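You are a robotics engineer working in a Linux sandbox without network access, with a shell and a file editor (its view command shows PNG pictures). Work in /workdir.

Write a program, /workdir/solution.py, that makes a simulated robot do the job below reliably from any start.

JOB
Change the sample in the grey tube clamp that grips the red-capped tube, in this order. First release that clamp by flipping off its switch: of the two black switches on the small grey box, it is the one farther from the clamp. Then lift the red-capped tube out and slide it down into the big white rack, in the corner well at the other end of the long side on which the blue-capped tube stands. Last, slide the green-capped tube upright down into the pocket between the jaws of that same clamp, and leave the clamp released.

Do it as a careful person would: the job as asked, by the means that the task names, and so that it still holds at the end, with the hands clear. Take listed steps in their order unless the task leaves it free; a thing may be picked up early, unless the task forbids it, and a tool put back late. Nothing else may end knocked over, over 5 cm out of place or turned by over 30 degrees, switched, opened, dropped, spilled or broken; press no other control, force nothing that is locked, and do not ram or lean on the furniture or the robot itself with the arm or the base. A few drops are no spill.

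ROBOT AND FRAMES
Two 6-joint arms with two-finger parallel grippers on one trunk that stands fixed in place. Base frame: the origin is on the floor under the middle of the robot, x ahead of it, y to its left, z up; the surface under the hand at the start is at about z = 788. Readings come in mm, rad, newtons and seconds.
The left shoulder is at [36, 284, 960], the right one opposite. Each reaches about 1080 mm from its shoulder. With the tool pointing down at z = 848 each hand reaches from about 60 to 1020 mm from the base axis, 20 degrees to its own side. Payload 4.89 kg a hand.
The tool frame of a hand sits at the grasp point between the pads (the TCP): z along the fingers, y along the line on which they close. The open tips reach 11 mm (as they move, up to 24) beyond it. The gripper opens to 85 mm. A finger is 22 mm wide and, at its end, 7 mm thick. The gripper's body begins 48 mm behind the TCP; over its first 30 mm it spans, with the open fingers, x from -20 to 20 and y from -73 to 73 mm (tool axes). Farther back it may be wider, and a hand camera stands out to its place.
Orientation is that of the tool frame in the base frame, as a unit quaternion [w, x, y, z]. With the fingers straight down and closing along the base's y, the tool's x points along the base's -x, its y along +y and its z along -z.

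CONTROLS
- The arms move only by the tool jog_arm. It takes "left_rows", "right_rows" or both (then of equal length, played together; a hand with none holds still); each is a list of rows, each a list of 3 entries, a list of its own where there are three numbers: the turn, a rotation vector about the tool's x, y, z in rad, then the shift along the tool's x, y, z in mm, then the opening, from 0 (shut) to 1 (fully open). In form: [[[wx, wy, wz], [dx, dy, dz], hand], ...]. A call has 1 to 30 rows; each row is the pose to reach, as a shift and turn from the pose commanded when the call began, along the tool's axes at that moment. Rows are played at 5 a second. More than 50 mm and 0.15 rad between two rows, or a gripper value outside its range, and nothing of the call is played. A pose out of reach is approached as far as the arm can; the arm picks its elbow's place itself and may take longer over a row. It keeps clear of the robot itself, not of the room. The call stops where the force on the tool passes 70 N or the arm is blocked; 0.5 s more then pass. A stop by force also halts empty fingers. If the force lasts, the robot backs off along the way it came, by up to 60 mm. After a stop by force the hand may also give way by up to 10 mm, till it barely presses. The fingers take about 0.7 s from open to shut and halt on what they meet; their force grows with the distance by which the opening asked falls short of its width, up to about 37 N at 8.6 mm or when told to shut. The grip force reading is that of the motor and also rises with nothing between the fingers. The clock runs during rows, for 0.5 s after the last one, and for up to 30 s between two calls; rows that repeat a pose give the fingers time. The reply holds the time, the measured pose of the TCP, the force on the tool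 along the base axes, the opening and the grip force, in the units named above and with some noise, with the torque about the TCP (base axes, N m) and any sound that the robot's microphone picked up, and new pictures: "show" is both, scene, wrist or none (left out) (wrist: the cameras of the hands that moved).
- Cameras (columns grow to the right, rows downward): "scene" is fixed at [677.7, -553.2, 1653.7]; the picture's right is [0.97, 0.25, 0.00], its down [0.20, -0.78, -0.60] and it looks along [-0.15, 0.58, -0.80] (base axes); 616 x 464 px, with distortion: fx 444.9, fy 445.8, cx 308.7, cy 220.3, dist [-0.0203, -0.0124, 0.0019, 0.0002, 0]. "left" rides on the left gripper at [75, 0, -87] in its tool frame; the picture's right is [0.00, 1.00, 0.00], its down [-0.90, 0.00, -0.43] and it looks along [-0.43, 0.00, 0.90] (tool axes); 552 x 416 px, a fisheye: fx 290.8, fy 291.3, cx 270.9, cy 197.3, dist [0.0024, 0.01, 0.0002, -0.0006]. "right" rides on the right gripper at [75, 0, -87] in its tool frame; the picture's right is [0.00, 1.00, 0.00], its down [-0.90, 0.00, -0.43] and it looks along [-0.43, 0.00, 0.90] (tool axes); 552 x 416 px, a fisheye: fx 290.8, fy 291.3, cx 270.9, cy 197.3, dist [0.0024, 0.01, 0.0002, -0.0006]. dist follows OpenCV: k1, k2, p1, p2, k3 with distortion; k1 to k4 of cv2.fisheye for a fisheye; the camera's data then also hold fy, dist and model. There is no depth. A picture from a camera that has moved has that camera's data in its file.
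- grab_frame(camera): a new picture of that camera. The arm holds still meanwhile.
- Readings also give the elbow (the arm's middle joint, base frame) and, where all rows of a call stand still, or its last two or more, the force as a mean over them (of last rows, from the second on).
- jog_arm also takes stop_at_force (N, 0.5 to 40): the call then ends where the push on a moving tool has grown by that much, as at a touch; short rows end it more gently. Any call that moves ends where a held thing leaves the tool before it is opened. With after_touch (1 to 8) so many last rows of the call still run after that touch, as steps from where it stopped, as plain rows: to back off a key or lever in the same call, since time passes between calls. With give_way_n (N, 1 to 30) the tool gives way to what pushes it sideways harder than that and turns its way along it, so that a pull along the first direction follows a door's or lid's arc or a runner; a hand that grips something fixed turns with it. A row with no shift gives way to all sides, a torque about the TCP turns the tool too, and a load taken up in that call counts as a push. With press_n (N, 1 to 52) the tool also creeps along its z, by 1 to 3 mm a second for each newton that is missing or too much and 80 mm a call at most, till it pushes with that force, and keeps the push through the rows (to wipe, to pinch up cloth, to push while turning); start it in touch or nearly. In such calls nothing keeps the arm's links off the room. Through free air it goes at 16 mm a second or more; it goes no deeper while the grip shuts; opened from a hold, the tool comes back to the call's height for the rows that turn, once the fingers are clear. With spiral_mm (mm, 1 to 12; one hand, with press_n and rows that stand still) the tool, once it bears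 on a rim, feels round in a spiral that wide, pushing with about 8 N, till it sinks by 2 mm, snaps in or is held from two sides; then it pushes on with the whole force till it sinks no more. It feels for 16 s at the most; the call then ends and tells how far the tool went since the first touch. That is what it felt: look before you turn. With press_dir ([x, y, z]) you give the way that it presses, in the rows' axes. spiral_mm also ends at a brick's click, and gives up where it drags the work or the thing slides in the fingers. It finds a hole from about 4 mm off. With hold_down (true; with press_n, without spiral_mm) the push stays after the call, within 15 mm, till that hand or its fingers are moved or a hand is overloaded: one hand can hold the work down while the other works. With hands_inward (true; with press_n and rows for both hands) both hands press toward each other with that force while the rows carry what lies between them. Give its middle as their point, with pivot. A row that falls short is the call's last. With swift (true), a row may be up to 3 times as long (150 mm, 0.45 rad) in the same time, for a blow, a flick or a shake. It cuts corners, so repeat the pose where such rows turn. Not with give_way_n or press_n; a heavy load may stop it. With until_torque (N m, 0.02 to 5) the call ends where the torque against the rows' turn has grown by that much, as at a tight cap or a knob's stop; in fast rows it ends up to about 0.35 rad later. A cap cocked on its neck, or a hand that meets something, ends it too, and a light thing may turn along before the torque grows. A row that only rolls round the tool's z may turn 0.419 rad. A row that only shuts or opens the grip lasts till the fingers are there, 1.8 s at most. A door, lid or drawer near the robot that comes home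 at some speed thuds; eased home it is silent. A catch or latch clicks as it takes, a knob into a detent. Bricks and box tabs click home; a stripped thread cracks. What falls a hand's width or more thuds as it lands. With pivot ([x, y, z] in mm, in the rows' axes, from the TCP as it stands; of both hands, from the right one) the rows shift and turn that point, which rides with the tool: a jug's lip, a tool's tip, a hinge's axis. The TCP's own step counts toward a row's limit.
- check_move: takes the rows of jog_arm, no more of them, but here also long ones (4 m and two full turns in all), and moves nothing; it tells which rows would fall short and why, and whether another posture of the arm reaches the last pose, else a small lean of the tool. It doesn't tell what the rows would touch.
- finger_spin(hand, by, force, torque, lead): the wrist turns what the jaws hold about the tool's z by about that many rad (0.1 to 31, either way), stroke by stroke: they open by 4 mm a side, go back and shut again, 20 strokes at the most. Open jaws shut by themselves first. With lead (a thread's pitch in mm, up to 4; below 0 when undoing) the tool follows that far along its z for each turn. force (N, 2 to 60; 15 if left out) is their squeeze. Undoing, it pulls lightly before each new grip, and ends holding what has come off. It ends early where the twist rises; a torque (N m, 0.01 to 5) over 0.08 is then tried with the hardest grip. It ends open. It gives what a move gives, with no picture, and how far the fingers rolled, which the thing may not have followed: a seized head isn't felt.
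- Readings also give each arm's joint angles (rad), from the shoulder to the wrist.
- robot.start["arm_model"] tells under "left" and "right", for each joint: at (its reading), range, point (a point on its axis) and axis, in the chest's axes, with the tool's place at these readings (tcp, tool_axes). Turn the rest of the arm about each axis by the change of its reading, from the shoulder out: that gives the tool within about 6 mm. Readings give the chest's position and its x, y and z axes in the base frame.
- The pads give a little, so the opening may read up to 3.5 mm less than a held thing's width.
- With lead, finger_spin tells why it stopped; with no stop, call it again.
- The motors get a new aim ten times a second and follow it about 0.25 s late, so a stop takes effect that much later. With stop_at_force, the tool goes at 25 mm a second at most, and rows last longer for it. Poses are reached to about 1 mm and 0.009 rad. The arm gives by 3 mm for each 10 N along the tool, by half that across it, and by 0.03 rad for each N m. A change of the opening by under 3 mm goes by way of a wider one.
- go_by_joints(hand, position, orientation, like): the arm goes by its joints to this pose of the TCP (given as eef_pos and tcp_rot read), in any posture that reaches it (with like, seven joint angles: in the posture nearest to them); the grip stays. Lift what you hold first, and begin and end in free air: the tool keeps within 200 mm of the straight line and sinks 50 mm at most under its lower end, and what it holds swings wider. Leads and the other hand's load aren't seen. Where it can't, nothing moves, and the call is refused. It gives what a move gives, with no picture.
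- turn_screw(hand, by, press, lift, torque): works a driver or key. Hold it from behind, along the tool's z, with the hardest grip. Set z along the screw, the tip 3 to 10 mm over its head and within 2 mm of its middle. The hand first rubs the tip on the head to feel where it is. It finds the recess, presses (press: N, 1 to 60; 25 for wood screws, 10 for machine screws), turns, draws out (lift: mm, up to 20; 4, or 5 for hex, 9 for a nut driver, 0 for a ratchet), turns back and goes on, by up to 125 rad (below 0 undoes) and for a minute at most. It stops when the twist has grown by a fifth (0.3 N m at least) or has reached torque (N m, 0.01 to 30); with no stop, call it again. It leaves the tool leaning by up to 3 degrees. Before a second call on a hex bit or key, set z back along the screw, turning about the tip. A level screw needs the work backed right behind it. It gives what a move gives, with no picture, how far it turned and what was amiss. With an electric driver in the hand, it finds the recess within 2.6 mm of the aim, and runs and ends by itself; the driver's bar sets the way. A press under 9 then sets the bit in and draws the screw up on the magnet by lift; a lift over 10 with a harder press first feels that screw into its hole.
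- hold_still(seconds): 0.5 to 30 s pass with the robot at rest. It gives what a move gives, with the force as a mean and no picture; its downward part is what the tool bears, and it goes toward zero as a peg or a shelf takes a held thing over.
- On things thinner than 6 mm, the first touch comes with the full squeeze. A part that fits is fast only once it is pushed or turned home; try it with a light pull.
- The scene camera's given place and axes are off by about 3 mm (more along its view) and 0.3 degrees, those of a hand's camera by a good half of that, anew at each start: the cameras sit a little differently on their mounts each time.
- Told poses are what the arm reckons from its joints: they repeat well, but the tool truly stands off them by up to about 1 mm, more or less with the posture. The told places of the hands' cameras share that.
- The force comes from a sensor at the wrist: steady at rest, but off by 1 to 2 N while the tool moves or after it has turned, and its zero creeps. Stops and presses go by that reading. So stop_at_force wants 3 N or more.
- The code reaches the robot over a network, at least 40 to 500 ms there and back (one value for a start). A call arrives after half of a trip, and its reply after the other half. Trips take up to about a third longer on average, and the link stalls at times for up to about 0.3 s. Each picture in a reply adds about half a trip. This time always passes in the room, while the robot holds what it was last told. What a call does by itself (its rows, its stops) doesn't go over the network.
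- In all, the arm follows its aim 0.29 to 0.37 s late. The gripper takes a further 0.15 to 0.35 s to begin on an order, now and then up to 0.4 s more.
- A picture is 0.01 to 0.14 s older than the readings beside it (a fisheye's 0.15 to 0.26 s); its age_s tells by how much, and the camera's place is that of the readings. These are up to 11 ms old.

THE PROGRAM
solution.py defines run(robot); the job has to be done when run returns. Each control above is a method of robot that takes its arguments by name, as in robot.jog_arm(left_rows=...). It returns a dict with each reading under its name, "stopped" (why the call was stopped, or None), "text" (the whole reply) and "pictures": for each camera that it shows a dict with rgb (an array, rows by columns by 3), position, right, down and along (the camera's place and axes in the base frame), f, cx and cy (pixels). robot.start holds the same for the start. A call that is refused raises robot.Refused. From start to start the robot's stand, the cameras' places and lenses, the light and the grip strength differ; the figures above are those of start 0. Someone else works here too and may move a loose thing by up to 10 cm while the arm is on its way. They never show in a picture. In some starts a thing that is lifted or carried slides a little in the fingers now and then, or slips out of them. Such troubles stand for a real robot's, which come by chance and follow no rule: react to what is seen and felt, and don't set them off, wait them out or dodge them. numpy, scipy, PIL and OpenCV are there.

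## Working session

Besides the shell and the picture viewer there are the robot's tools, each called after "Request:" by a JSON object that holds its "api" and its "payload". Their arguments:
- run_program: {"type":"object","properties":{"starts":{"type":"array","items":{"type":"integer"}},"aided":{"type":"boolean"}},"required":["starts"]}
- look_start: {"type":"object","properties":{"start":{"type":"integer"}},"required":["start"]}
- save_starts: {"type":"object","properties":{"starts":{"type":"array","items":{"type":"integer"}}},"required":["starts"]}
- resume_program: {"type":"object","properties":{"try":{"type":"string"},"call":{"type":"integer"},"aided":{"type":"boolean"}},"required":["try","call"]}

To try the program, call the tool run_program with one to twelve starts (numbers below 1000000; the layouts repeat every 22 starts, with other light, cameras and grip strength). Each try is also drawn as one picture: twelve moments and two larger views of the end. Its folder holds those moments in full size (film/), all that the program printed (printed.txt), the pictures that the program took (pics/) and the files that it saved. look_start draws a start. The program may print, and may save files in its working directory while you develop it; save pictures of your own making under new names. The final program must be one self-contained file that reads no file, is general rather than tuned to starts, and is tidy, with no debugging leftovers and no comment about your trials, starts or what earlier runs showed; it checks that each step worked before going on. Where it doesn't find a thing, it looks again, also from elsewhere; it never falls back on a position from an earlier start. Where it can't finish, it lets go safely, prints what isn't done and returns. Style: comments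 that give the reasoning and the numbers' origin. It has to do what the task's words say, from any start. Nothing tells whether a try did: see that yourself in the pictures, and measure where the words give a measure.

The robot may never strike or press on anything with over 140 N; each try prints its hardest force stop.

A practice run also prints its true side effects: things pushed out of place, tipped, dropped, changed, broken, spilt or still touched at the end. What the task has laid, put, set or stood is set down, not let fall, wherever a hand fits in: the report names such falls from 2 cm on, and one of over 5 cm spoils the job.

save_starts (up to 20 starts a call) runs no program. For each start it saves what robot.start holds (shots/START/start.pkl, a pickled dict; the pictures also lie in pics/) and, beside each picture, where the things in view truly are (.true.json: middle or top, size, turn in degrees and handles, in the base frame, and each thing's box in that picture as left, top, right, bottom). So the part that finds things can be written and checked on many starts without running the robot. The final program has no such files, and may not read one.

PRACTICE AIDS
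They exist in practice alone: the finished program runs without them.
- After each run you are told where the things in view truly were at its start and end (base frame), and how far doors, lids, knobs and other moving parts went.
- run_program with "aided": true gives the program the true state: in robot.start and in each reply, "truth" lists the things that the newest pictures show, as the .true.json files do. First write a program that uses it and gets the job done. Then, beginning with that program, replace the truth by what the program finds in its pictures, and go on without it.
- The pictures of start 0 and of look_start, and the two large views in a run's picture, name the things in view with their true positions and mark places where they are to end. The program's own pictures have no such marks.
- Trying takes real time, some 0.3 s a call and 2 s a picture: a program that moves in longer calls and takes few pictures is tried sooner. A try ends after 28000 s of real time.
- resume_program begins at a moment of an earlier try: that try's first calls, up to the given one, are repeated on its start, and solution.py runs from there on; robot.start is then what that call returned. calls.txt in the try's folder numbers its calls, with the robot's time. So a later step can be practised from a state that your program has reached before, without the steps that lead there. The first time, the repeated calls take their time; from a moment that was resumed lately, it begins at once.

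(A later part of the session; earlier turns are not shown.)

View /workdir/runs/018_start54321/film.png

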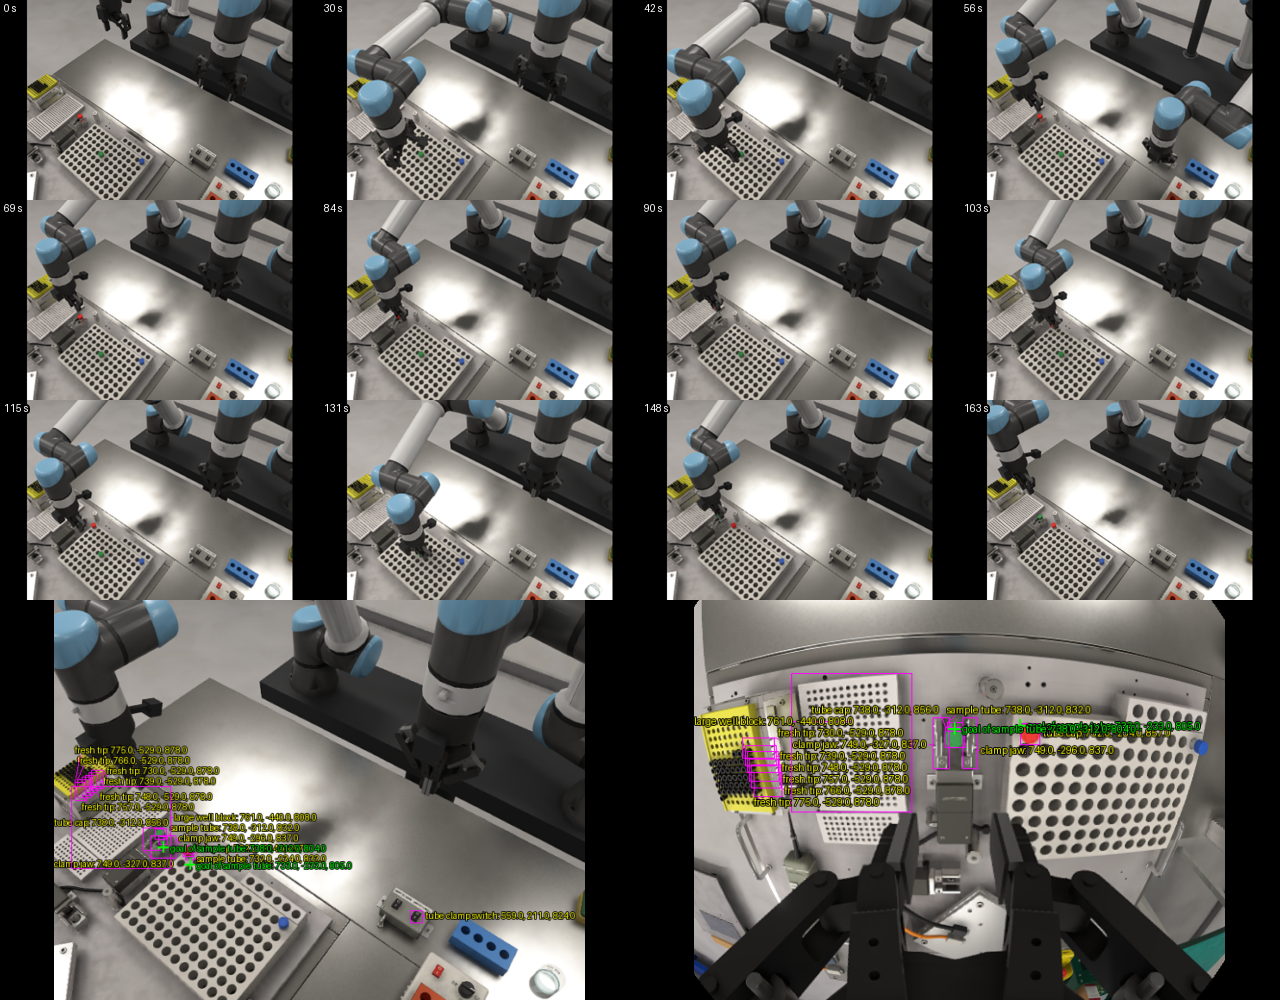

